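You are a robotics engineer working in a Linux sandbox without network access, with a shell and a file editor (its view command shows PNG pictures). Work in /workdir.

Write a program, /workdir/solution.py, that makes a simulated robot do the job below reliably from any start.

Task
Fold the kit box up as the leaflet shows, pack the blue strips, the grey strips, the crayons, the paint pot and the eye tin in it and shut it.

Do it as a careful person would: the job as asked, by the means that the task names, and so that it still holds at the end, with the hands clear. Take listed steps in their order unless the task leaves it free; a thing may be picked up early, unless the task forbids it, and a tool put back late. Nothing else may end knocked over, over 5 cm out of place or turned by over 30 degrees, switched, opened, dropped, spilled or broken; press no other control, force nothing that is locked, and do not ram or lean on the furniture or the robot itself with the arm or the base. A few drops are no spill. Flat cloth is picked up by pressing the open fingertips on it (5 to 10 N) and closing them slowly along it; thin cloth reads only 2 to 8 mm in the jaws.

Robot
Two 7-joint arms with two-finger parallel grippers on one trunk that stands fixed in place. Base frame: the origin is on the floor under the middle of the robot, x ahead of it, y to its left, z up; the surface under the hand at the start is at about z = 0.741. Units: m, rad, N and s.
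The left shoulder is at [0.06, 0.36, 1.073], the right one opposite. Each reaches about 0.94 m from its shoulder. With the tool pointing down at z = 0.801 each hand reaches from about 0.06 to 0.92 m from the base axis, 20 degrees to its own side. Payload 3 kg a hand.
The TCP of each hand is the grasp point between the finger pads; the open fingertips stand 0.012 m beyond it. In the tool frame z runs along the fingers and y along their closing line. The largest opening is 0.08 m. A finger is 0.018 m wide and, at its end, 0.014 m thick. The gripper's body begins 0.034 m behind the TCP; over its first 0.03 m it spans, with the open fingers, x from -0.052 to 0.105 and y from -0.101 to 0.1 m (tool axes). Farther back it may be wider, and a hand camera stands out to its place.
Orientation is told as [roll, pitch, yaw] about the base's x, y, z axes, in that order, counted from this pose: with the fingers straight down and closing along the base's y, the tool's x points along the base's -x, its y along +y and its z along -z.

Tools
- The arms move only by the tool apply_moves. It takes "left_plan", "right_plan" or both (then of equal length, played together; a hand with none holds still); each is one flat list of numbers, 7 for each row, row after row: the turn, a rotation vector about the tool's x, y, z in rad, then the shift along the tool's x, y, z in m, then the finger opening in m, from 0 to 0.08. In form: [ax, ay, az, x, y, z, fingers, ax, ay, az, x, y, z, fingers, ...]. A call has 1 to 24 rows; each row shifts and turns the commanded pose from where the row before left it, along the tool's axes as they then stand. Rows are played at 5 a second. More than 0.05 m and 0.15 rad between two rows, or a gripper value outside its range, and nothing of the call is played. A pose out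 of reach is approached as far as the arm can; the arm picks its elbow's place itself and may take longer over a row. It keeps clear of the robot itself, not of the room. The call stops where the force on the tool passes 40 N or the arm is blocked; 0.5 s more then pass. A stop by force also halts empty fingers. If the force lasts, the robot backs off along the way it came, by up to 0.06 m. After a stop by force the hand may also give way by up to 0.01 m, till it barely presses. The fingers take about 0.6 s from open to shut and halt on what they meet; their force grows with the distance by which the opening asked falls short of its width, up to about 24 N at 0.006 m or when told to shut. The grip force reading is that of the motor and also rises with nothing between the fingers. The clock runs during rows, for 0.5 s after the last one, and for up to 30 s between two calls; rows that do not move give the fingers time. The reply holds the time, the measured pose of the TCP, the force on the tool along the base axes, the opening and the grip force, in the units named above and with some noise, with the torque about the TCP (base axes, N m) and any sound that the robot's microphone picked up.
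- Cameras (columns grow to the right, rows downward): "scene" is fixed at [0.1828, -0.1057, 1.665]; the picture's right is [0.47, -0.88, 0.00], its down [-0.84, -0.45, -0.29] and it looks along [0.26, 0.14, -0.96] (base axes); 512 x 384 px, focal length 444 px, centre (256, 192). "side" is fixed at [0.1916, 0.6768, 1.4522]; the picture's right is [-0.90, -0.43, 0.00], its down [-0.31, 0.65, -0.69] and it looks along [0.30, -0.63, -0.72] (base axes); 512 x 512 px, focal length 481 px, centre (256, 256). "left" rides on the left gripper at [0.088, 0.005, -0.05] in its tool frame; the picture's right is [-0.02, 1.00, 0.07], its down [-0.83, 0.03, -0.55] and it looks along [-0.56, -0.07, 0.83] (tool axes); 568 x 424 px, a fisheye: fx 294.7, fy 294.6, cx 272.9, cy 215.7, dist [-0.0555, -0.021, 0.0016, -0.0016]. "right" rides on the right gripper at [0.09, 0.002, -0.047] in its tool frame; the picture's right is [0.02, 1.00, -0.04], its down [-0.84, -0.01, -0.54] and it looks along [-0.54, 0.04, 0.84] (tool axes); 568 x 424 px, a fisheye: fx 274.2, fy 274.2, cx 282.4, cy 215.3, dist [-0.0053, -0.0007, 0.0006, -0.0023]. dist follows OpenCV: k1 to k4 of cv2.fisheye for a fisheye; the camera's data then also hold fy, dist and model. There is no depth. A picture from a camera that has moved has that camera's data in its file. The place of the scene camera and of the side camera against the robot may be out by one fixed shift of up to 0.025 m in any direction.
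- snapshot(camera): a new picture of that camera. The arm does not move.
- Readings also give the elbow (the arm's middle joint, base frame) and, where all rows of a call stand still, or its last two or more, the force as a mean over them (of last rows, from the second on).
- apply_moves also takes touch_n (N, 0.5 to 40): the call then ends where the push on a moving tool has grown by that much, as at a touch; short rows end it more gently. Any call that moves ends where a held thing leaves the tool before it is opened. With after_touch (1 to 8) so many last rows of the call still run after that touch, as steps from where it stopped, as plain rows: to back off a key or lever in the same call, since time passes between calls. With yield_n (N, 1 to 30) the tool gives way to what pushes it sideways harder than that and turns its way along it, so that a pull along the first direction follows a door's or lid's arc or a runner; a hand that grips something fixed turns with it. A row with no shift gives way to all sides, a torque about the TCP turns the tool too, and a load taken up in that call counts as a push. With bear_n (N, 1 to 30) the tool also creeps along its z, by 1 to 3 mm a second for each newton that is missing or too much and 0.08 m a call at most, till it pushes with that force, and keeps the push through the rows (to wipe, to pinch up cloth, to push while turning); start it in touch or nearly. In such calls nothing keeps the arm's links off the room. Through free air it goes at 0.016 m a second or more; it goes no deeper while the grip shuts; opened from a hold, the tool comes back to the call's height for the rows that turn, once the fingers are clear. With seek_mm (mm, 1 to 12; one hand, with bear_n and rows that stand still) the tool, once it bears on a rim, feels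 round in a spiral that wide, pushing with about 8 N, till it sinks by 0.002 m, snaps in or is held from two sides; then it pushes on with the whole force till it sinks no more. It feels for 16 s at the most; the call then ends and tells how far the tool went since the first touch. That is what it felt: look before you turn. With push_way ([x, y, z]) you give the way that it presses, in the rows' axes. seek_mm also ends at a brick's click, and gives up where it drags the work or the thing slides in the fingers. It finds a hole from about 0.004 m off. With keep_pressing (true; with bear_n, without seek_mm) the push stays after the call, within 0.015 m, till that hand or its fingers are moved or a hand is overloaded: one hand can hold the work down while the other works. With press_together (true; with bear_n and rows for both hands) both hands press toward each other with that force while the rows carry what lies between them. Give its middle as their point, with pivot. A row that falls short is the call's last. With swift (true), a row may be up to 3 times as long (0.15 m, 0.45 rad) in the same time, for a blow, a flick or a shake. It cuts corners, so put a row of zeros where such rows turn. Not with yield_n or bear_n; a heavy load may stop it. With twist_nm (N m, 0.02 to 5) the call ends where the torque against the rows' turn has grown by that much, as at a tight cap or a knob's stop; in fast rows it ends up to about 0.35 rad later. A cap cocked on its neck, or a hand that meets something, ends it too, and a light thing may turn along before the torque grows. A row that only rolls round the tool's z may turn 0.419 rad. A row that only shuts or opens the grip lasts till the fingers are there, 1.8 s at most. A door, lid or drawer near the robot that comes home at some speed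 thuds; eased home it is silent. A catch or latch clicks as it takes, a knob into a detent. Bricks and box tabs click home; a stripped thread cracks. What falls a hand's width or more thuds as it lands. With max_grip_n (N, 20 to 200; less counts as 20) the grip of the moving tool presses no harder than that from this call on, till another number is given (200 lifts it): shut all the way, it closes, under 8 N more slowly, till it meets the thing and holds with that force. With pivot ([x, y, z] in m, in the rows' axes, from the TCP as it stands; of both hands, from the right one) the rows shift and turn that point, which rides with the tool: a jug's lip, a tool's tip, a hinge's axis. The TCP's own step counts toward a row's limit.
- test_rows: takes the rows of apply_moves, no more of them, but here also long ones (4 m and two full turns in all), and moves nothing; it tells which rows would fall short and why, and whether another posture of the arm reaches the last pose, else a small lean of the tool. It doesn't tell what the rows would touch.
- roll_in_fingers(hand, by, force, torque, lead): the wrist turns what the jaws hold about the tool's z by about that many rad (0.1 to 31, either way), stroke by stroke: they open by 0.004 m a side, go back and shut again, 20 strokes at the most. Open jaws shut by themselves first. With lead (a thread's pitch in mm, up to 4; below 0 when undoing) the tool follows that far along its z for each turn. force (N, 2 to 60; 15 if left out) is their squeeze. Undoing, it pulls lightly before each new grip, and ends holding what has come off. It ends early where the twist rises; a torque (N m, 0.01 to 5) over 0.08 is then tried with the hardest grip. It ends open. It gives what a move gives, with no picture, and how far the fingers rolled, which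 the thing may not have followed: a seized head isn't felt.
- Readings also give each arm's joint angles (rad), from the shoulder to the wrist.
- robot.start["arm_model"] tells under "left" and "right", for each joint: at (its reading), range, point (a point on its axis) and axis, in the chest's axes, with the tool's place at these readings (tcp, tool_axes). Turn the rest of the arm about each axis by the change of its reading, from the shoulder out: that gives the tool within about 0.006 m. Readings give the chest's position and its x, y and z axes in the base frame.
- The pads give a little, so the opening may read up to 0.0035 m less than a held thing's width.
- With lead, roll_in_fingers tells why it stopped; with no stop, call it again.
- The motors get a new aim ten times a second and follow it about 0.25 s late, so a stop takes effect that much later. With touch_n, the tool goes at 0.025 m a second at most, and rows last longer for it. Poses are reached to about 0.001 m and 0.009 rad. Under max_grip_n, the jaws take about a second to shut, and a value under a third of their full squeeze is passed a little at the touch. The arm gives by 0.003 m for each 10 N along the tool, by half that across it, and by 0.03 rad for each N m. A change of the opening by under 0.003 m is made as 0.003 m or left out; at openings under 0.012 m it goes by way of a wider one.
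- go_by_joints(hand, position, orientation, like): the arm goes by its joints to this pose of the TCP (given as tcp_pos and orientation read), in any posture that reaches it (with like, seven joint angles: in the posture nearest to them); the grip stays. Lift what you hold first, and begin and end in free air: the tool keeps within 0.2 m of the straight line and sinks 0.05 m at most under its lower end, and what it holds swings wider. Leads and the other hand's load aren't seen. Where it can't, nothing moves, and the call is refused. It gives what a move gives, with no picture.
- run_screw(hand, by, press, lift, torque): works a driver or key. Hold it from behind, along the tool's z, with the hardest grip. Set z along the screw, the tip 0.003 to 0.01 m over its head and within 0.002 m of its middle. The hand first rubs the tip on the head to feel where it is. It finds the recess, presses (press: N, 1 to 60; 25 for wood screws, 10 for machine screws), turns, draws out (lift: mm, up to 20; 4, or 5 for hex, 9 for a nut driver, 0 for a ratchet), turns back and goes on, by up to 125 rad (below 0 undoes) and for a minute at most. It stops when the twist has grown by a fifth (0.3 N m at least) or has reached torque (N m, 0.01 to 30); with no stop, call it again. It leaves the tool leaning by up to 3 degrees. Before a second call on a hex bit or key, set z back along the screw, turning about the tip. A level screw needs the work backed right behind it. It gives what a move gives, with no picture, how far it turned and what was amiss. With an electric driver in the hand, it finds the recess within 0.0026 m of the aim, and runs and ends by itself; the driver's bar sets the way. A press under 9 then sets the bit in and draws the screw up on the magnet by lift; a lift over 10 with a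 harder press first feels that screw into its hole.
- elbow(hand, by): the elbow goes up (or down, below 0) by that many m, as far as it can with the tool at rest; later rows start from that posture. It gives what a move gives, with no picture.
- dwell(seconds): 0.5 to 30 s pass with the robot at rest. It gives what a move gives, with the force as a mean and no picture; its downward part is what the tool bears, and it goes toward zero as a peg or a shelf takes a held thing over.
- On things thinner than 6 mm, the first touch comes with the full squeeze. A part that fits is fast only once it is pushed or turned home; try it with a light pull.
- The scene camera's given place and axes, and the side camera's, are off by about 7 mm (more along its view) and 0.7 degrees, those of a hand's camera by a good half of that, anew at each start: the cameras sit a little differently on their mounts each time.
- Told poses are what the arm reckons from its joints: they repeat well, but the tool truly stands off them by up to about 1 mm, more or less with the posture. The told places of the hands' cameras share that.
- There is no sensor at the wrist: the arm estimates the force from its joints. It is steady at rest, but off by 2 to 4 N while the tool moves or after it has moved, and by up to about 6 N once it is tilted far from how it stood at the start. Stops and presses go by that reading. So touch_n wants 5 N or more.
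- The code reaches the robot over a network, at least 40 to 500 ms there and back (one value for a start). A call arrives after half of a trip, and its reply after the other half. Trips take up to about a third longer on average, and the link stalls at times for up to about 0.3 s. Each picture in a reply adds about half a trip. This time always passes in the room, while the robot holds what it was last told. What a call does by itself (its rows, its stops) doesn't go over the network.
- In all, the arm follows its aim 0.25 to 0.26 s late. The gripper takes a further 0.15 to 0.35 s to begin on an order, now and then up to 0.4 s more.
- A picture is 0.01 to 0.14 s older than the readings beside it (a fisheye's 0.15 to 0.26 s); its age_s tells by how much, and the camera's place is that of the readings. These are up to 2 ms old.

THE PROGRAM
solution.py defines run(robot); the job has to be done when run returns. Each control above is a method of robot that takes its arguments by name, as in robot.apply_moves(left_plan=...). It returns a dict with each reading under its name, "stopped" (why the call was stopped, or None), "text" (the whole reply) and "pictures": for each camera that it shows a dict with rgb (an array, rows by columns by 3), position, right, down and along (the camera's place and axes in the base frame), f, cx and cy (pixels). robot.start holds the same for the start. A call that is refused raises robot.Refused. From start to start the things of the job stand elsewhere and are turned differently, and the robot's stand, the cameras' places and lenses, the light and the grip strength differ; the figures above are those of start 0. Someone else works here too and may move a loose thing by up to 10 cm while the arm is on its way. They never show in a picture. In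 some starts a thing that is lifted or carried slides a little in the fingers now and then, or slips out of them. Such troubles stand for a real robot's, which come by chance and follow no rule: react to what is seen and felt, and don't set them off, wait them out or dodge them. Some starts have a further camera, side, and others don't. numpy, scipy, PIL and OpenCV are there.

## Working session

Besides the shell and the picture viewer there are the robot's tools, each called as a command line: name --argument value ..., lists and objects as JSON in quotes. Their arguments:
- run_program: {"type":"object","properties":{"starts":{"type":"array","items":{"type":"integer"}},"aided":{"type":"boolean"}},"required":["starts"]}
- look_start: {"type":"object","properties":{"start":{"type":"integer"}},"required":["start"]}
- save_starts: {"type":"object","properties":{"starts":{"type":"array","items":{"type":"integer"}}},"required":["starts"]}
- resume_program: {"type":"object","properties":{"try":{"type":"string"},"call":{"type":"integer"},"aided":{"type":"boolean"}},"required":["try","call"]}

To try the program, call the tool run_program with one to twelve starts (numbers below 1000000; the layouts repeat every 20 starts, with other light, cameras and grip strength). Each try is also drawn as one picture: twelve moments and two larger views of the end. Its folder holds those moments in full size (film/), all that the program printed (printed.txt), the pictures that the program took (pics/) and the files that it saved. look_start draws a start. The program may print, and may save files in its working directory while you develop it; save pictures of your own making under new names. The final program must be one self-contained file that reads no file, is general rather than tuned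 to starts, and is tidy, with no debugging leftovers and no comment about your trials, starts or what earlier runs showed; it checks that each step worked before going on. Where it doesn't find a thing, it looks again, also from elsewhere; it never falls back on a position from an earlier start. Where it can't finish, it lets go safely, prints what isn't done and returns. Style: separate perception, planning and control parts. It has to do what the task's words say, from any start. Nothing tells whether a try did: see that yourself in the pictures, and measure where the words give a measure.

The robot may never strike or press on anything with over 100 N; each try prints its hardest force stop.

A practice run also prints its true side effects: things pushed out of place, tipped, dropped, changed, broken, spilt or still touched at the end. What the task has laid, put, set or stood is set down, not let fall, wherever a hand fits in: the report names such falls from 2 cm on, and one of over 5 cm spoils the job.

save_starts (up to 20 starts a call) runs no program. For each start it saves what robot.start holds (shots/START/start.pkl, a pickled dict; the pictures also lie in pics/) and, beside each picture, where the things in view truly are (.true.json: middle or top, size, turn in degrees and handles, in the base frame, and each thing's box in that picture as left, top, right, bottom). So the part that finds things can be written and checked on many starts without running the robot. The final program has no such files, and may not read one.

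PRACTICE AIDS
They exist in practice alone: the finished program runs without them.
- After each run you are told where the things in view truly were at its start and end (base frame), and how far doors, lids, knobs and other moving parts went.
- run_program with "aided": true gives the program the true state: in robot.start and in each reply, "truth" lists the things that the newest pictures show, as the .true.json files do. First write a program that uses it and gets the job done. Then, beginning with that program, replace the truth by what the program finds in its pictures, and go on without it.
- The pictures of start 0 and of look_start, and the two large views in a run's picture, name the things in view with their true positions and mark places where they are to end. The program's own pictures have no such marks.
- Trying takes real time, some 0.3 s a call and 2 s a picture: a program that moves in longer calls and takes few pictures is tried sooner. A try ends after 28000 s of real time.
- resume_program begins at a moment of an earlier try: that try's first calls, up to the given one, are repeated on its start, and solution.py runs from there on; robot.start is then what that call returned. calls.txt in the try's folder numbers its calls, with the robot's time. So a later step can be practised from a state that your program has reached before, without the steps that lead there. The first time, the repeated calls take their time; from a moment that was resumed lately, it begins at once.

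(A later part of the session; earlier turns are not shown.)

run_program --starts '[3,13,4,47]' --aided true

```text
start 3: the program ran to its end; ended at 956 s after 416 calls; force stops 0; side effects: none; picture: runs/066_start3/film.png
truly, at the start (base frame, m): kit box middle [0.448, 0.242, 0.751], turned 37.0 degrees; blue strips middle [0.544, -0.056, 0.766], turned 117.0 degrees; kit box inside top [0.447, 0.243, 0.752], turned 37.0 degrees; grey strips middle [0.585, -0.016, 0.766], turned 112.0 degrees; crayons middle [0.421, -0.088, 0.766], turned 119.0 degrees; paint pot middle [0.469, -0.025, 0.774], turned 151.0 degrees; eye tin middle [0.508, -0.127, 0.769], turned 130.0 degrees; packing board middle [0.514, -0.073, 0.753], turned -69.0 degrees; kit box right side middle [0.533, 0.304, 0.751], turned to -0.0 degrees (shut 90.0, open 0.0); kit box right front ear middle [0.593, 0.222, 0.751], turned to -0.0 degrees (shut 90.0, open 0.0); kit box front wall middle [0.508, 0.161, 0.751], turned to -0.0 degrees (shut 90.0, open 0.0); kit box right back ear middle [0.473, 0.384, 0.751], turned to 0.0 degrees (shut 90.0, open 0.0); kit box back wall middle [0.388, 0.322, 0.751], turned to -0.0 degrees (shut 90.0, open 0.0); kit box wall top middle [0.524, 0.139, 0.751], turned to -0.0 degrees (shut 90.0, open 0.0); box leaflet middle [0.765, 0.255, 0.882], turned -92.0 degrees; kit box inner wall middle [0.54, 0.118, 0.751], turned to 0.0 degrees (shut 90.0, open 0.0)
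truly, at the end (base frame, m): kit box middle [0.446, 0.293, 0.751], turned -14.0 degrees; blue strips middle [0.544, -0.056, 0.766], turned 117.0 degrees; kit box inside top [0.447, 0.294, 0.752], turned -14.0 degrees; grey strips middle [0.585, -0.016, 0.766], turned 112.0 degrees; crayons middle [0.421, -0.088, 0.766], turned 119.0 degrees; paint pot middle [0.469, -0.025, 0.774], turned 151.0 degrees; eye tin middle [0.508, -0.127, 0.769], turned 130.0 degrees; kit box inner wall middle [0.419, 0.183, 0.795], turned to 51.1 degrees (shut 90.0, open 0.0); kit box wall top middle [0.417, 0.174, 0.771], turned to 43.7 degrees (shut 90.0, open 0.0); kit box front wall middle [0.422, 0.197, 0.759], turned to 20.9 degrees (shut 90.0, open 0.0); kit box left front ear middle [0.375, 0.231, 0.776], turned to 81.6 degrees (shut 90.0, open 0.0); kit box right front ear middle [0.48, 0.208, 0.776], turned to 87.7 degrees (shut 90.0, open 0.0); kit box lid flap middle [0.513, 0.559, 0.768], turned to 64.3 degrees (shut 90.0, open 0.0); kit box right side middle [0.527, 0.273, 0.774], turned to 87.1 degrees (shut 90.0, open 0.0); kit box left side middle [0.366, 0.313, 0.774], turned to 86.8 degrees (shut 90.0, open 0.0); kit box lid middle [0.494, 0.482, 0.751], turned to 0.0 degrees (shut 90.0, open 0.0)
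truly, parts that move: kit box right side turns from 90 (shut) to 0 (open) degrees: -0 at the start, -0 to 145.5 on the way, 87.1 at the end; kit box right front ear turns from 90 (shut) to 0 (open) degrees: -0 at the start, -12.1 to 162.8 on the way, 87.7 at the end; kit box front wall turns from 90 (shut) to 0 (open) degrees: -0 at the start, -0 to 90.6 on the way, 20.9 at the end; kit box right back ear turns from 90 (shut) to 0 (open) degrees: 0 at the start, -26.3 to 162.3 on the way, 86.9 at the end; kit box back wall turns from 90 (shut) to 0 (open) degrees: -0 at the start, -0.3 to -0 on the way, -0 at the end; kit box wall top turns from 90 (shut) to 0 (open) degrees: -0 at the start, -0 to 98 on the way, 43.7 at the end; kit box inner wall turns from 90 (shut) to 0 (open) degrees: 0 at the start, 0 to 109.9 on the way, 51.1 at the end; kit box left side turns from 90 (shut) to 0 (open) degrees: 0 at the start, 0 to 144.8 on the way, 86.8 at the end
FAILED raise the back wall could not raise the back wall

start 13: the program ran to its end; ended at 742 s after 313 calls; force stops 2, the hardest at 42 N; side effects: none; picture: runs/066_start13/film.png
truly, at the start (base frame, m): kit box middle [0.513, 0.2, 0.746], turned 25.0 degrees; blue strips middle [0.601, -0.058, 0.763], turned 82.0 degrees; kit box inside top [0.512, 0.202, 0.748], turned 25.0 degrees; grey strips middle [0.552, -0.088, 0.763], turned 80.0 degrees; crayons middle [0.415, -0.123, 0.762], turned 84.0 degrees; paint pot middle [0.489, -0.033, 0.769], turned 51.0 degrees; eye tin middle [0.495, -0.118, 0.763], turned 66.0 degrees; kit box right side middle [0.608, 0.245, 0.746], turned to 0.0 degrees (shut 90.0, open 0.0); box leaflet middle [0.763, 0.244, 0.878], turned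 -80.0 degrees; kit box right back ear middle [0.566, 0.335, 0.746], turned to 0.0 degrees (shut 90.0, open 0.0); kit box back wall middle [0.47, 0.291, 0.746], turned to -0.0 degrees (shut 90.0, open 0.0); kit box right front ear middle [0.651, 0.152, 0.746], turned to -0.0 degrees (shut 90.0, open 0.0); kit box front wall middle [0.555, 0.109, 0.746], turned to -0.0 degrees (shut 90.0, open 0.0); kit box left side middle [0.418, 0.156, 0.746], turned to 0.0 degrees (shut 90.0, open 0.0); kit box wall top middle [0.567, 0.085, 0.746], turned to -0.0 degrees (shut 90.0, open 0.0); kit box right lid wing middle [0.515, 0.42, 0.746], turned to 0.0 degrees (shut 90.0, open 0.0)
truly, at the end (base frame, m): kit box middle [0.447, 0.224, 0.747], turned 4.0 degrees; blue strips middle [0.601, -0.058, 0.763], turned 82.0 degrees; kit box inside top [0.447, 0.226, 0.748], turned 4.0 degrees; grey strips middle [0.552, -0.088, 0.763], turned 80.0 degrees; crayons middle [0.415, -0.123, 0.762], turned 84.0 degrees; paint pot middle [0.489, -0.033, 0.769], turned 51.0 degrees; eye tin middle [0.495, -0.118, 0.763], turned 66.0 degrees; kit box inner wall middle [0.453, 0.124, 0.806], turned to 7.5 degrees (shut 90.0, open 0.0); kit box wall top middle [0.454, 0.114, 0.782], turned to 62.8 degrees (shut 90.0, open 0.0); kit box left front ear middle [0.398, 0.146, 0.772], turned to 88.0 degrees (shut 90.0, open 0.0); kit box lid middle [0.435, 0.419, 0.746], turned to 0.0 degrees (shut 90.0, open 0.0); kit box front wall middle [0.453, 0.13, 0.763], turned to 42.8 degrees (shut 90.0, open 0.0); kit box lid flap middle [0.429, 0.509, 0.747], turned to 1.0 degrees (shut 90.0, open 0.0); kit box right front ear middle [0.505, 0.153, 0.772], turned to 88.6 degrees (shut 90.0, open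 0.0); kit box left side middle [0.364, 0.219, 0.77], turned to 86.7 degrees (shut 90.0, open 0.0); kit box right lid wing middle [0.529, 0.428, 0.747], turned to 0.2 degrees (shut 90.0, open 0.0)
truly, parts that move: kit box right side turns from 90 (shut) to 0 (open) degrees: 0 at the start, 0 to 144.8 on the way, 86.9 at the end; kit box right back ear turns from 90 (shut) to 0 (open) degrees: 0 at the start, -24.4 to 163 on the way, 89.3 at the end; kit box back wall turns from 90 (shut) to 0 (open) degrees: -0 at the start, -0.9 to -0 on the way, -0 at the end; kit box right front ear turns from 90 (shut) to 0 (open) degrees: -0 at the start, -11.1 to 163.6 on the way, 88.6 at the end; kit box front wall turns from 90 (shut) to 0 (open) degrees: -0 at the start, -0 to 90.6 on the way, 42.8 at the end; kit box left side turns from 90 (shut) to 0 (open) degrees: 0 at the start, 0 to 144.4 on the way, 86.7 at the end; kit box wall top turns from 90 (shut) to 0 (open) degrees: -0 at the start, -0 to 112.2 on the way, 62.8 at the end; kit box right lid wing turns from 90 (shut) to 0 (open) degrees: 0 at the start, 0 to 0.2 on the way, 0.2 at the end
FAILED lock the front wall could not lock the front wall

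start 4: the program ran to its end; ended at 1370 s after 575 calls; force stops 1, the hardest at 46 N; side effects: none; picture: runs/066_start4/film.png
truly, at the start (base frame, m): kit box middle [0.528, 0.122, 0.742], turned -19.0 degrees; blue strips middle [0.536, -0.227, 0.759], turned 56.0 degrees; kit box inside top [0.528, 0.123, 0.744], turned -19.0 degrees; grey strips middle [0.585, -0.242, 0.759], turned -128.0 degrees; crayons middle [0.394, -0.184, 0.758], turned 67.0 degrees; paint pot middle [0.456, -0.173, 0.767], turned -32.0 degrees; eye tin middle [0.445, -0.259, 0.76], turned -79.0 degrees; packing board middle [0.489, -0.218, 0.745], turned -110.0 degrees; kit box back wall middle [0.56, 0.217, 0.742], turned to -0.0 degrees (shut 90.0, open 0.0); kit box left side middle [0.428, 0.155, 0.742], turned to 0.0 degrees (shut 90.0, open 0.0); kit box left back ear middle [0.46, 0.25, 0.742], turned to 0.0 degrees (shut 90.0, open 0.0); kit box right side middle [0.628, 0.088, 0.742], turned to 0.0 degrees (shut 90.0, open 0.0); kit box right back ear middle [0.659, 0.183, 0.742], turned to 0.0 degrees (shut 90.0, open 0.0); kit box front wall middle [0.496, 0.027, 0.742], turned to -0.0 degrees (shut 90.0, open 0.0); kit box lid middle [0.59, 0.307, 0.742], turned to 0.0 degrees (shut 90.0, open 0.0); kit box inner wall middle [0.479, -0.024, 0.742], turned to 0.0 degrees (shut 90.0, open 0.0)
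truly, at the end (base frame, m): kit box middle [0.498, 0.125, 0.742], turned 0.0 degrees; blue strips middle [0.448, 0.128, 0.754], turned 90.0 degrees; kit box inside top [0.498, 0.127, 0.744], turned 0.0 degrees; grey strips middle [0.503, 0.129, 0.754], turned -90.0 degrees; crayons middle [0.476, 0.107, 0.772], turned -179.0 degrees; paint pot middle [0.544, 0.147, 0.761], turned 38.0 degrees; eye tin middle [0.475, 0.156, 0.774], turned -99.0 degrees; kit box wall top middle [0.498, 0.052, 0.79], turned to 88.0 degrees (shut 90.0, open 0.0); kit box front wall middle [0.498, 0.049, 0.766], turned to 89.4 degrees (shut 90.0, open 0.0); kit box lid flap middle [0.498, 0.06, 0.772], turned to 87.4 degrees (shut 90.0, open 0.0); kit box inner wall middle [0.498, 0.056, 0.767], turned to 91.2 degrees (shut 90.0, open 0.0); kit box back wall middle [0.498, 0.203, 0.766], turned to 87.3 degrees (shut 90.0, open 0.0); kit box left front ear middle [0.446, 0.052, 0.766], turned to 89.6 degrees (shut 90.0, open 0.0); kit box right front ear middle [0.551, 0.052, 0.766], turned to 89.6 degrees (shut 90.0, open 0.0); kit box left back ear middle [0.443, 0.199, 0.766], turned to 89.4 degrees (shut 90.0, open 0.0); kit box right back ear middle [0.553, 0.199, 0.766], turned to 89.4 degrees (shut 90.0, open 0.0)
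truly, parts that move: kit box back wall turns from 90 (shut) to 0 (open) degrees: -0 at the start, -1.6 to 90.6 on the way, 87.3 at the end; kit box left side turns from 90 (shut) to 0 (open) degrees: 0 at the start, 0 to 144.9 on the way, 89.2 at the end; kit box left back ear turns from 90 (shut) to 0 (open) degrees: 0 at the start, -11.3 to 162.5 on the way, 89.4 at the end; kit box right side turns from 90 (shut) to 0 (open) degrees: 0 at the start, 0 to 144.9 on the way, 89.1 at the end; kit box right back ear turns from 90 (shut) to 0 (open) degrees: 0 at the start, -24.7 to 162.5 on the way, 89.4 at the end; kit box front wall turns from 90 (shut) to 0 (open) degrees: -0 at the start, -0 to 90.6 on the way, 89.4 at the end; kit box lid turns from 90 (shut) to 0 (open) degrees: 0 at the start, -3.4 to 92 on the way, 92 at the end; kit box inner wall turns from 90 (shut) to 0 (open) degrees: 0 at the start, 0 to 92.5 on the way, 91.2 at the end

start 47: the program ran to its end; ended at 679 s after 313 calls; force stops 3, the hardest at 46 N; side effects: none; picture: runs/066_start47/film.png
truly, at the start (base frame, m): kit box middle [0.462, 0.212, 0.747], turned -4.0 degrees; blue strips middle [0.59, -0.084, 0.763], turned -85.0 degrees; kit box inside top [0.462, 0.214, 0.749], turned -4.0 degrees; grey strips middle [0.533, -0.088, 0.763], turned 85.0 degrees; crayons middle [0.408, -0.098, 0.763], turned 88.0 degrees; paint pot middle [0.462, -0.067, 0.771], turned 87.0 degrees; eye tin middle [0.47, -0.125, 0.765], turned 0.0 degrees; packing board middle [0.508, -0.097, 0.75], turned -89.0 degrees; kit box back wall middle [0.469, 0.312, 0.747], turned to -0.0 degrees (shut 90.0, open 0.0); kit box left back ear middle [0.365, 0.319, 0.747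], turned to 0.0 degrees (shut 90.0, open 0.0); kit box inner wall middle [0.451, 0.059, 0.747], turned to 0.0 degrees (shut 90.0, open 0.0); kit box left side middle [0.357, 0.22, 0.747], turned to 0.0 degrees (shut 90.0, open 0.0); kit box right back ear middle [0.574, 0.304, 0.747], turned to 0.0 degrees (shut 90.0, open 0.0); kit box right side middle [0.567, 0.204, 0.747], turned to 0.0 degrees (shut 90.0, open 0.0); kit box lid middle [0.476, 0.407, 0.747], turned to 0.0 degrees (shut 90.0, open 0.0); kit box wall top middle [0.453, 0.085, 0.747], turned to -0.0 degrees (shut 90.0, open 0.0)
truly, at the end (base frame, m): kit box middle [0.457, 0.215, 0.748], turned 3.0 degrees; blue strips middle [0.59, -0.084, 0.763], turned -85.0 degrees; kit box inside top [0.457, 0.217, 0.749], turned 3.0 degrees; grey strips middle [0.533, -0.088, 0.763], turned 85.0 degrees; crayons middle [0.408, -0.098, 0.763], turned 88.0 degrees; paint pot middle [0.462, -0.067, 0.771], turned 87.0 degrees; eye tin middle [0.47, -0.125, 0.765], turned 0.0 degrees; kit box inner wall middle [0.462, 0.126, 0.795], turned to 59.7 degrees (shut 90.0, open 0.0); kit box wall top middle [0.463, 0.104, 0.782], turned to 55.4 degrees (shut 90.0, open 0.0); kit box left front ear middle [0.408, 0.139, 0.772], turned to 90.3 degrees (shut 90.0, open 0.0); kit box lid middle [0.447, 0.41, 0.747], turned to 0.0 degrees (shut 90.0, open 0.0); kit box lid flap middle [0.442, 0.5, 0.748], turned to 0.4 degrees (shut 90.0, open 0.0); kit box front wall middle [0.462, 0.121, 0.763], turned to 41.6 degrees (shut 90.0, open 0.0); kit box right front ear middle [0.515, 0.143, 0.772], turned to 87.3 degrees (shut 90.0, open 0.0); kit box left side middle [0.375, 0.211, 0.771], turned to 87.3 degrees (shut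 90.0, open 0.0); kit box right lid wing middle [0.542, 0.418, 0.748], turned to 0.1 degrees (shut 90.0, open 0.0)
truly, parts that move: kit box back wall turns from 90 (shut) to 0 (open) degrees: -0 at the start, -0.8 to -0 on the way, -0 at the end; kit box left back ear turns from 90 (shut) to 0 (open) degrees: 0 at the start, -12.3 to 162.5 on the way, 89 at the end; kit box inner wall turns from 90 (shut) to 0 (open) degrees: 0 at the start, 0 to 102.1 on the way, 59.7 at the end; kit box left side turns from 90 (shut) to 0 (open) degrees: 0 at the start, 0 to 145.4 on the way, 87.3 at the end; kit box right back ear turns from 90 (shut) to 0 (open) degrees: 0 at the start, -25.4 to 163.8 on the way, 87.8 at the end; kit box right side turns from 90 (shut) to 0 (open) degrees: 0 at the start, 0 to 145.2 on the way, 87.2 at the end; kit box lid turns from 90 (shut) to 0 (open) degrees: 0 at the start, 0 to 0.6 on the way, 0 at the end; kit box wall top turns from 90 (shut) to 0 (open) degrees: -0 at the start, -0 to 97.6 on the way, 55.4 at the end
FAILED lock the front wall could not lock the front wall
```

```bash
cd /workdir && for s in 4 3 13 47; do ./lg 066_start$s | sed -n '1p;/== 4/,/== 5/p' | grep -E "start|raise_front|fold_front|SAY|back_off|FW=" | grep -vE "take_places|hold<|find_rim<" | cut -c1-190 | sed 's/the force on the tool passed its limit/LIMIT/; s/(the readings.*//' | head -34; done
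```

```text
066_start4
#215 press<raise_front | r[-1.1,-160.2,17.7] F[-2,-1,1] g61.9
#216 raise_front<fold_front | r[6.7,-178.9,41.3] F[-2,-1,0] g61.9
#217 raise_front<fold_front | r[22.8,-168.1,68.4] F[-2,-1,0] g61.9
#218 raise_front<fold_front | r[42.1,-95.9,73.0] F[-1,0,1] g61.9
  SAY lock the front wall: the front wall has slipped off the finger
#221 ease_off<back_off | r[42.6,-95.5,73.5] F[-1,0,1] g68.0
#222 ease_off<back_off | r[41.9,-95.5,163.9] F[-1,-1,0] g68.0
#223 ease_off<back_off | l[-12.2,109.3,81.6] F[2,-2,-1] g79.9
#245 press<raise_front | r[2.5,-185.7,16.8] F[-1,-11,4] g61.9 | FW=3 IW=11 WT=11 | box[1, 0, -1] y-0
#246 raise_front<fold_front | r[7.0,-175.6,41.8] F[1,-4,1] g62.3 | FW=7 IW=27 WT=28
#247 raise_front<fold_front | r[21.6,-167.0,66.6] F[-1,-3,1] g61.9 | FW=27 WT=36
#248 raise_front<fold_front | r[41.4,-94.3,74.7] F[1,-2,6] g61.9 | FW=83 IW=24 WT=40
#251 push<fold_front | r[50.3,-75.4,68.7] F[-3,-4,3] g55.4 | ffe=91 FW=91 WT=47
#252 push<fold_front | r[50.5,-63.2,65.7] F[-1,-3,4] g39.2 | WT=51
#253 push<fold_front | r[48.3,-64.3,58.5] F[-1,-1,4] g39.6 | ffe=90 FW=88 IW=26 WT=61
#254 push<fold_front | r[45.7,-64.7,47.7] F[0,0,4] g39.6 | WT=78
#255 push<fold_front | r[42.9,-64.4,37.7] F[1,0,4] g32.8 | fs=90 WT=96
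#256 push<fold_front | r[39.9,-65.9,32.4] F[1,2,7] g26.3 | IW=39 WT=98
#257 push<fold_front | r[39.6,-68.6,27.2] F[-1,0,10] g19.1 | FW=90 IW=59
#258 ease_off<fold_front | l[-12.0,108.2,3.2] F[0,1,0] g79.9 | STOP LIMIT at 46 N
#259 push<fold_front | r[40.3,-68.2,23.8] F[-4,-3,16] g18.7 | IW=66 WT=92
#260 push<fold_front | r[40.3,-68.6,23.9] F[-4,1,17] g18.7
#261 push<fold_front | r[40.3,-69.3,24.0] F[-6,-1,21] g17.3 | IW=73 WT=88
#262 press<fold_front | r[41.4,-67.4,23.9] F[-9,-7,29] g15.8 | IW=83 WT=82 | box[2, 3, -1] y-0
#263 press<fold_front | r[42.3,-66.9,19.2] F[-6,-8,30] g15.5 | IW=91 WT=76
#264 press<fold_front | r[42.3,-66.4,7.4] F[-7,-5,30] g12.6 | WT=88 | box[2, 5, 0] y-0 | SND heard: click, click
#265 fold_front | r[39.6,-73.7,66.8] F[-1,0,1] g59.8 | box[1, 2, -1] y-0
#266 fold_front | r[39.9,-73.3,79.8] F[-2,-1,2] g59.8
  FIT#273 [489.2 123.8 741.2] y-0.0 n330 0.87 err[-1.2  0.2 -0.7] 0.0 FW=87~1.0(89)
#204 press<raise_front | r[2.1,-184.3,17.5] F[2,-10,3] g62.3 | FW=3 IW=11 WT=11
#205 raise_front<fold_front | r[6.4,-176.1,41.3] F[4,-3,2] g62.3 | FW=8 IW=19 WT=33
#206 raise_front<fold_front | r[22.0,-166.3,66.8] F[3,-2,1] g61.9 | FW=28 IW=17 WT=43
#207 raise_front<fold_front | r[40.8,-94.5,74.0] F[3,0,4] g61.9 | FW=80 WT=52
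066_start3
#223 press<raise_front | r[1.8,-185.0,16.6] F[0,-11,3] g61.9 | FW=4 IW=10 WT=10
#224 raise_front<fold_front | r[6.7,-175.9,42.0] F[3,-5,2] g61.9 | FW=9 IW=18 WT=34
#225 raise_front<fold_front | r[21.5,-166.8,66.7] F[2,1,0] g61.6 | FW=29 WT=42
#226 raise_front<fold_front | r[41.8,-94.7,74.6] F[2,-2,3] g61.6 | FW=82 IW=15 WT=49
#229 push<fold_front | r[50.3,-74.5,68.5] F[1,-2,0] g55.4 | ffe=91 FW=91 WT=56
#230 push<fold_front | r[50.0,-63.1,65.4] F[1,-3,0] g40.0 | WT=61
#231 push<fold_front | r[47.6,-64.2,58.1] F[0,2,3] g40.6 | FW=88 WT=71
#232 push<fold_front | r[45.6,-64.9,47.3] F[1,-1,4] g40.3 | ffe=89 WT=88
#233 push<fold_front | r[42.9,-63.9,38.9] F[3,2,5] g33.5 | fs=90 IW=30 WT=92
#234 push<fold_front | r[38.2,-65.3,31.3] F[0,4,5] g26.0 | IW=42 WT=98
#235 push<fold_front | r[37.9,-67.7,24.7] F[1,4,4] g20.3 | IW=59
#236 ease_off<fold_front | l[-10.9,108.9,2.9] F[-1,3,14] g80.1
#237 push<fold_front | r[38.5,-68.0,20.2] F[-1,2,10] g21.8
#238 push<fold_front | r[38.7,-68.6,20.1] F[-4,2,14] g19.8 | IW=70 WT=90
#239 push<fold_front | r[38.6,-68.9,20.1] F[-4,0,16] g18.2 | FW=90 IW=78 WT=84
#240 press<fold_front | r[39.1,-69.1,19.2] F[-6,-10,29] g17.7 | IW=84 WT=80
#241 press<fold_front | r[40.7,-70.4,10.5] F[-6,-14,30] g15.1 | IW=99 WT=72
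#242 press<fold_front | r[41.1,-70.6,10.4] F[-5,-15,29] g14.0 | IW=102
#243 press<fold_front | r[41.4,-70.5,10.4] F[-5,-16,31] g13.8
#244 press<fold_front | r[41.4,-69.8,10.1] F[-6,-16,31] g13.8 | IW=104 WT=70
#245 press<fold_front | r[41.4,-71.2,10.2] F[-6,-15,30] g12.0
#246 fold_front | r[37.6,-70.3,65.8] F[1,-1,-3] g60.1
#247 fold_front | r[39.7,-72.8,79.7] F[2,-1,0] g60.1
  FIT#254 [463.4 243.9 750.1] y9.2 n320 0.86 err[-0.4  0.2 -0.6] -0.2 FW=87~1.0(90)
066_start13
#224 press<raise_front | r[0.5,-180.0,17.0] F[-1,1,0] g61.7
#225 raise_front<fold_front | r[5.9,-179.3,40.8] F[-1,1,0] g61.7
#226 raise_front<fold_front | r[22.8,-168.2,67.9] F[-1,-1,1] g61.7
#227 raise_front<fold_front | r[41.1,-95.8,72.1] F[0,0,0] g61.7
  SAY lock the front wall: the front wall has slipped off the finger
#230 ease_off<back_off | r[41.0,-96.0,72.6] F[1,0,0] g67.7
#231 ease_off<back_off | r[41.5,-95.9,162.4] F[1,0,2] g67.7
#232 ease_off<back_off | l[-12.9,110.3,83.6] F[0,1,-1] g80.0 | box[0, 1, 0] y0
#254 press<raise_front | r[2.1,-184.3,16.7] F[0,-12,3] g61.7 | FW=2 IW=12 WT=12
#255 raise_front<fold_front | r[6.4,-175.3,41.6] F[0,-4,0] g62.0 | FW=8 IW=18 WT=36
#256 raise_front<fold_front | r[21.9,-167.4,67.5] F[2,-2,1] g61.6 | FW=29 WT=40
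#257 raise_front<fold_front | r[40.1,-93.2,73.4] F[4,-2,2] g61.7 | FW=82 IW=15 WT=50
#260 push<fold_front | r[51.1,-76.2,69.0] F[-1,-3,1] g55.3 | ffe=92 FW=91 WT=54
#261 push<fold_front | r[51.2,-64.3,65.6] F[2,-2,1] g40.0 | WT=60
#262 push<fold_front | r[49.2,-64.6,59.6] F[2,1,4] g40.5 | FW=89 WT=68
#263 push<fold_front | r[46.2,-65.9,48.0] F[2,1,4] g40.4 | FW=87 WT=86
#264 push<fold_front | r[45.2,-64.4,47.7] F[0,0,3] g33.4 | ffe=90 fs=89 IW=12 WT=91 | STOP LIMIT at 40 N
  SAY lock the front wall: stopped in row 2 (left hand): LIMIT at 40 N 
#265 ease_off<back_off | r[45.6,-64.9,47.5] F[-1,-1,3] g39.4
#266 ease_off<back_off | r[69.1,-65.5,133.3] F[0,-1,-1] g39.4 | fs=87 IW=6 WT=48 | box[7, 16, 0] y4
#267 ease_off<back_off | l[-11.3,111.3,92.9] F[1,1,-2] g80.0 | FW=49
  FIT#273 [446.1 227.3 745.6] y3.4 n449 0.84 err[-0.1  0.7 -0.1] -0.4 FW=50~0.3(49)
#274 land_on_blank<drag_blank | l[4.9,198.9,55.3] F[1,1,0] g20.0 | r[-2.3,-71.7,57.7] F[-2,0,4] g44.5 | FW=13 IW=13 WT=92
#277 lower<land | r[-2.5,-69.7,46.3] F[-2,1,3] g44.4 | FW=6 WT=112 | box[-1, -5, 0] y-0 | touch
  SAY lock the front wall: something is in the hand's way
#278 ease_off<back_off | l[4.5,199.3,3.1] F[2,0,-1] g30.0
#279 ease_off<back_off | l[4.7,199.4,93.2] F[0,0,-1] g30.0 | FW=4
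#280 ease_off<back_off | r[-2.1,-73.3,45.5] F[0,2,5] g50.4 | FW=0 WT=110
#281 ease_off<back_off | r[-2.4,-73.0,134.1] F[1,1,-1] g50.4 | FW=20 IW=6 WT=62
  FIT#287 [445.4 222.9 745.6] y2.7 n462 0.79 err[-0.4  0.1 -0.1] 0.3 FW=22~0.5(20)
#297 raise_front<fold_front | r[41.7,-184.1,100.9] F[-2,1,-1] g62.0
#298 lower<raise_front | r[41.8,-183.2,28.2] F[-1,0,1] g62.0
#299 raise_front<fold_front | r[42.2,-89.0,59.1] F[0,-3,2] g61.8 | FW=81 WT=78 | box[2, 2, -1] y0
066_start47
#204 press<raise_front | r[2.1,-184.3,17.5] F[2,-10,3] g62.3 | FW=3 IW=11 WT=11
#205 raise_front<fold_front | r[6.4,-176.1,41.3] F[4,-3,2] g62.3 | FW=8 IW=19 WT=33
#206 raise_front<fold_front | r[22.0,-166.3,66.8] F[3,-2,1] g61.9 | FW=28 IW=17 WT=43
#207 raise_front<fold_front | r[40.8,-94.5,74.0] F[3,0,4] g61.9 | FW=80 WT=52
#210 push<fold_front | r[51.1,-75.4,69.0] F[0,-2,1] g55.5 | ffe=92 FW=91 IW=15 WT=54
#211 push<fold_front | r[51.1,-64.2,65.4] F[0,-2,3] g39.1 | WT=59
#212 push<fold_front | r[49.1,-64.5,59.3] F[1,1,4] g39.5 | WT=67
#213 push<fold_front | r[46.3,-64.9,47.9] F[2,2,4] g39.5 | fs=89 FW=88 WT=86
#214 push<fold_front | r[44.0,-64.5,40.1] F[2,1,7] g32.7 | ffe=89 IW=27 WT=92
#215 push<fold_front | r[39.2,-65.5,32.2] F[2,3,5] g26.2 | IW=41 WT=98
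#216 push<fold_front | r[38.9,-68.5,25.8] F[1,4,4] g19.4 | IW=61
#217 ease_off<fold_front | l[-11.9,108.5,2.9] F[-1,4,16] g79.8
#218 push<fold_front | r[39.2,-68.1,20.0] F[0,3,9] g21.3
#219 push<fold_front | r[39.1,-68.9,20.3] F[0,6,10] g18.6 | IW=73 WT=89
#220 push<fold_front | r[39.1,-69.1,20.3] F[-2,3,15] g17.1 | FW=90 IW=81 WT=83
#221 press<fold_front | r[39.7,-68.9,18.4] F[-6,-10,30] g16.7 | IW=89 WT=77
#222 press<fold_front | r[40.8,-70.4,9.5] F[-5,-15,31] g14.4 | IW=100 WT=72
#223 press<fold_front | r[41.0,-70.3,9.5] F[-3,-12,30] g14.1
#224 press<fold_front | r[41.1,-70.2,9.5] F[-4,-12,30] g14.1
#225 press<fold_front | r[41.3,-70.1,9.5] F[-4,-12,30] g14.1 | IW=102
#226 press<fold_front | r[41.3,-69.8,9.5] F[-5,-13,30] g13.7 | box[1, 1, -1] y0
#227 fold_front | r[38.1,-72.4,66.3] F[2,1,0] g59.7
#228 fold_front | r[40.8,-72.3,79.7] F[1,1,0] g59.7 | ffe=87 FW=52 IW=60 WT=54
  FIT#235 [453.6 207.5 746.6] y0.9 n332 0.94 err[-0.6  1.5 -0.1] 0.1 FW=53~0.3(52)
#245 raise_front<fold_front | r[41.6,-183.6,100.7] F[0,1,0] g61.6
#246 lower<raise_front | r[42.3,-184.1,28.1] F[0,0,1] g61.6
#247 raise_front<fold_front | r[42.1,-88.8,59.3] F[0,1,0] g61.6 | FW=54 IW=55 nfe=90 WT=57 | box[2, 2, -1] y1
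#248 push<fold_front | r[49.1,-65.8,58.5] F[0,0,0] g39.5 | fs=87 FW=47 IW=59
#249 push<fold_front | r[47.2,-66.1,49.6] F[-1,0,5] g39.9 | IW=61 WT=59
#250 push<fold_front | r[47.4,-66.9,47.8] F[2,-6,22] g33.8 | ffe=93 fs=90 IW=52 WT=70
#251 push<fold_front | r[47.4,-68.8,47.4] F[4,-7,34] g28.5 | ffe=99 IW=44 WT=78
#252 push<fold_front | r[48.0,-68.9,46.9] F[0,1,0] g38.4 | ffe=87 FW=37 IW=58 WT=64 | box[2, 4, -1] y1 | STOP LIMIT at 44 N
  SAY lock the front wall: stopped in row 2 (right hand): LIMIT at 44 N 
```

View /workdir/runs/066_start4/film.png

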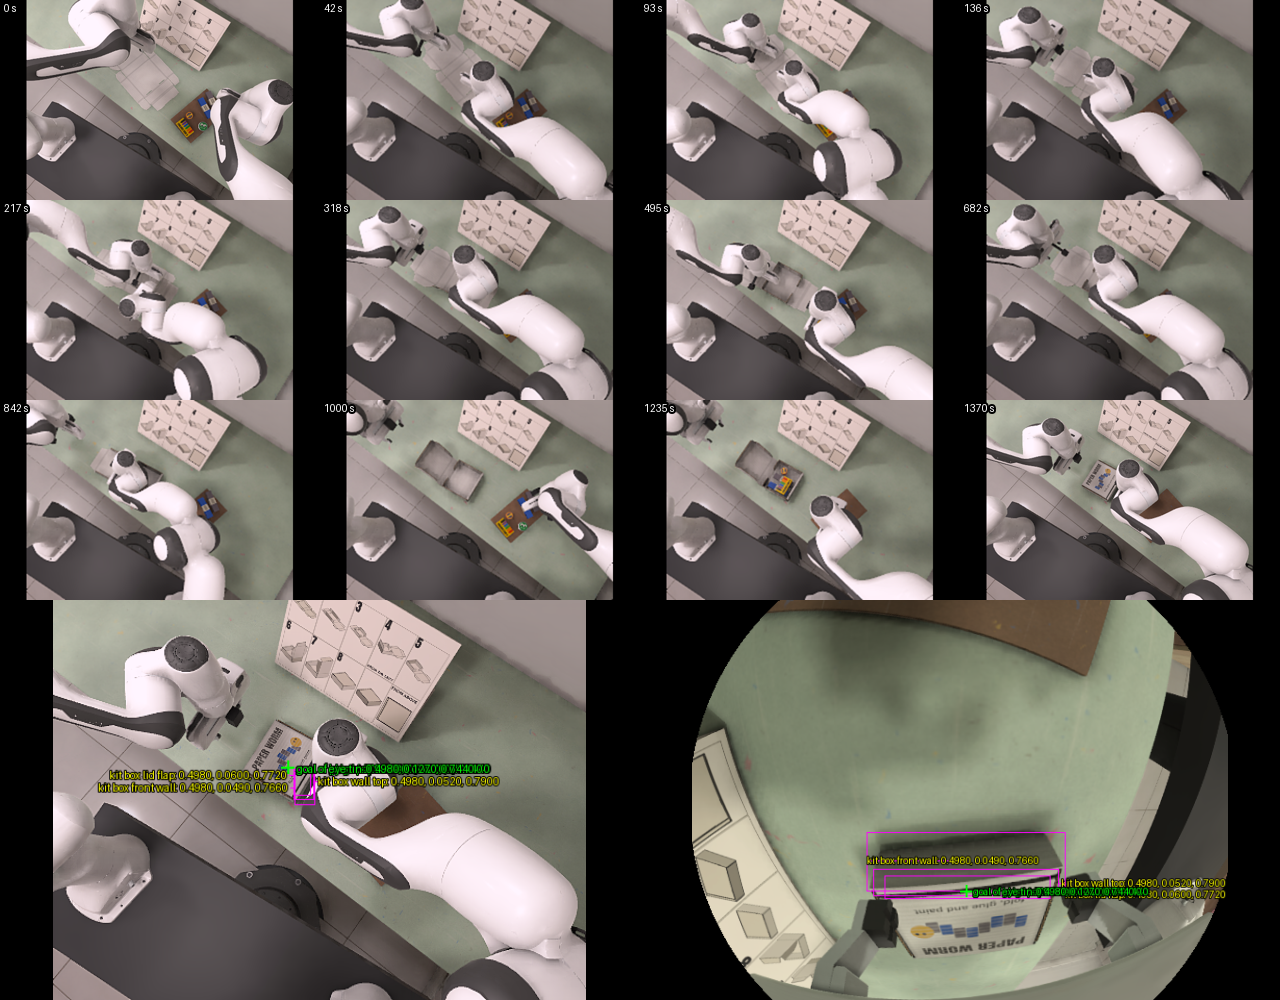

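```bash
cd /workdir && for s in 4 13 3 47; do ./lg 066_start$s | sed -n '1p;/== 4/,/== 5/p' | grep -E "start|touch<find_rim|press<raise" | cut -c1-130; done; ./lg 066 "SAY|== |GOAL|STOP" | cut -c1-150 | grep -v "== [0-3] " | head -60
```

```text
066_start4
#212 touch<find_rim | r[0.1,-189.7,2.1] F[-1,-1,0] g61.9 | touch
#214 touch<find_rim | r[-0.9,-190.3,1.5] F[-1,0,0] g61.9 | touch
#215 press<raise_front | r[-1.1,-160.2,17.7] F[-2,-1,1] g61.9
#242 touch<find_rim | r[0.1,-190.0,2.0] F[0,-2,2] g61.9 | touch
#244 touch<find_rim | r[-0.3,-190.5,0.5] F[-1,-1,1] g61.9 | touch
#245 press<raise_front | r[2.5,-185.7,16.8] F[-1,-11,4] g61.9 | FW=3 IW=11 WT=11 | box[1, 0, -1] y-0
#201 touch<find_rim | r[-0.7,-189.3,1.8] F[2,-1,1] g61.9 | touch
#203 touch<find_rim | r[-1.8,-190.2,0.1] F[1,1,0] g61.9 | touch
#204 press<raise_front | r[2.1,-184.3,17.5] F[2,-10,3] g62.3 | FW=3 IW=11 WT=11
066_start13
#221 touch<find_rim | r[-0.9,-189.2,1.4] F[-1,-1,-1] g61.6 | touch
#223 touch<find_rim | r[-1.0,-190.3,0.3] F[-2,1,0] g61.7 | touch
#224 press<raise_front | r[0.5,-180.0,17.0] F[-1,1,0] g61.7
#251 touch<find_rim | r[-0.8,-189.8,1.7] F[1,-1,0] g61.6 | touch
#253 touch<find_rim | r[-1.1,-191.1,0.3] F[-1,0,-1] g61.7 | touch
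#254 press<raise_front | r[2.1,-184.3,16.7] F[0,-12,3] g61.7 | FW=2 IW=12 WT=12
066_start3
#220 touch<find_rim | r[-1.8,-189.6,1.9] F[-2,-2,0] g61.6 | touch
#222 touch<find_rim | r[-2.0,-190.2,0.4] F[-2,0,0] g61.6 | touch
#223 press<raise_front | r[1.8,-185.0,16.6] F[0,-11,3] g61.9 | FW=4 IW=10 WT=10
066_start47
#201 touch<find_rim | r[-0.7,-189.3,1.8] F[2,-1,1] g61.9 | touch
#203 touch<find_rim | r[-1.8,-190.2,0.1] F[1,1,0] g61.9 | touch
#204 press<raise_front | r[2.1,-184.3,17.5] F[2,-10,3] g62.3 | FW=3 IW=11 WT=11
066_start13
  GOAL [435.  210.  745.6] -2 edge 292 -0.04
== 4 lock the front wall call 202 t=510.9
  SAY lock the front wall: the front wall has slipped off the finger
#264 push<fold_front | r[45.2,-64.4,47.7] F[0,0,3] g33.4 | ffe=90 fs=89 IW=12 WT=91 | STOP the force on the tool passed its limit at 40 N
  SAY lock the front wall: stopped in row 2 (left hand): the force on the tool passed its limit at 40 N (the readings are from after the stop); the co
  SAY lock the front wall: something is in the hand's way
#304 push<fold_front | r[49.3,-67.4,51.0] F[-2,-1,5] g20.6 | ffe=90 IW=11 | box[2, 4, -1] y1 | STOP the force on the tool passed its limit at 42 N
  SAY lock the front wall: stopped in row 2 (right hand): the force on the tool passed its limit at 42 N (the readings are from after the stop); the c
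== end 313 740.9 {'fs': 87, 'fbe': 89, 'ffe': 89, 'FW': 43, 'ns': 87, 'WT': 63, 'nbe': 87, 'IW': 8, 'nfe': 88}
066_start3
  GOAL [460.  240.  750.1] 8 edge 284 -0.11
== 4 lock the front wall call 201 t=488.0
== 5 crease the lid's flaps call 254 t=604.2
  GOAL [430.  165.  750.1] 2 edge 284 -0.11
== 6 raise the back wall call 362 t=834.0
  GOAL [435.  245.  750.1] -14 edge 284 -0.11
  SAY raise the back wall: the front wall is not in the jaws
  SAY raise the back wall: the front wall is not in the jaws
  SAY raise the back wall: the front wall is not in the jaws
== end 416 955.9 {'fs': 87, 'ffe': 88, 'FW': 21, 'fbe': 87, 'WT': 44, 'IW': 51, 'ns': 87, 'nfe': 82, 'nbe': 87, 'fw': 92, 't': 64, 'nw': 93}
066_start4
  GOAL [485.  120.  741.2] 0 edge 300 0.13
== 4 lock the front wall call 193 t=507.0
  SAY lock the front wall: the front wall has slipped off the finger
#258 ease_off<fold_front | l[-12.0,108.2,3.2] F[0,1,0] g79.9 | STOP the force on the tool passed its limit at 46 N
== 5 crease the lid's flaps call 273 t=683.1
  GOAL [490.  125.  741.2] 0 edge 300 0.13
== 6 raise the back wall call 364 t=897.8
  GOAL [495.  125.  741.2] 0 edge 300 0.13
== 7 pack the blue strips call 388 t=974.1
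== 8 pack the grey strips call 432 t=1071.6
== 9 pack the crayons call 460 t=1127.5
== 10 pack the paint pot call 488 t=1178.5
== 11 pack the eye tin call 516 t=1230.2
== 12 shut the lid call 544 t=1281.4
== end 575 1368.4 {'BW': 87, 'ns': 89, 'nbe': 89, 'fs': 89, 'fbe': 89, 'FW': 89, 'l': 92, 'IW': 91, 'nw': 92, 'fw': 94, 'nfe': 90, 'WT': 88, 't': 87, 
066_start47
  GOAL [450.  205.  746.6] 0 edge 292 -0.07
== 4 lock the front wall call 182 t=416.1
#252 push<fold_front | r[48.0,-68.9,46.9] F[0,1,0] g38.4 | ffe=87 FW=37 IW=58 WT=64 | box[2, 4, -1] y1 | STOP the force on the tool passed its limit a
  SAY lock the front wall: stopped in row 2 (right hand): the force on the tool passed its limit at 44 N (the readings are from after the stop); the c
#278 push<fold_front | r[48.9,-66.4,49.6] F[0,2,4] g20.1 | ffe=87 FW=45 IW=56 WT=67 | box[0, 3, -1] y1 | STOP the force on the tool passed its limit a
  SAY lock the front wall: stopped in row 2 (right hand): the force on the tool passed its limit at 43 N (the readings are from after the stop); the c
#304 push<fold_front | r[48.0,-66.6,47.8] F[-1,0,4] g38.4 | ffe=86 FW=40 IW=58 WT=66 | STOP the force on the tool passed its limit at 46 N
  SAY lock the front wall: stopped in row 2 (right hand): the force on the tool passed its limit at 46 N (the readings are from after the stop); the c
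== end 313 679.3 {'nbe': 89, 'IW': 60, 'ns': 87, 'fbe': 88, 'fs': 87, 'WT': 55, 'FW': 42, 'nfe': 90, 'ffe': 87}
```

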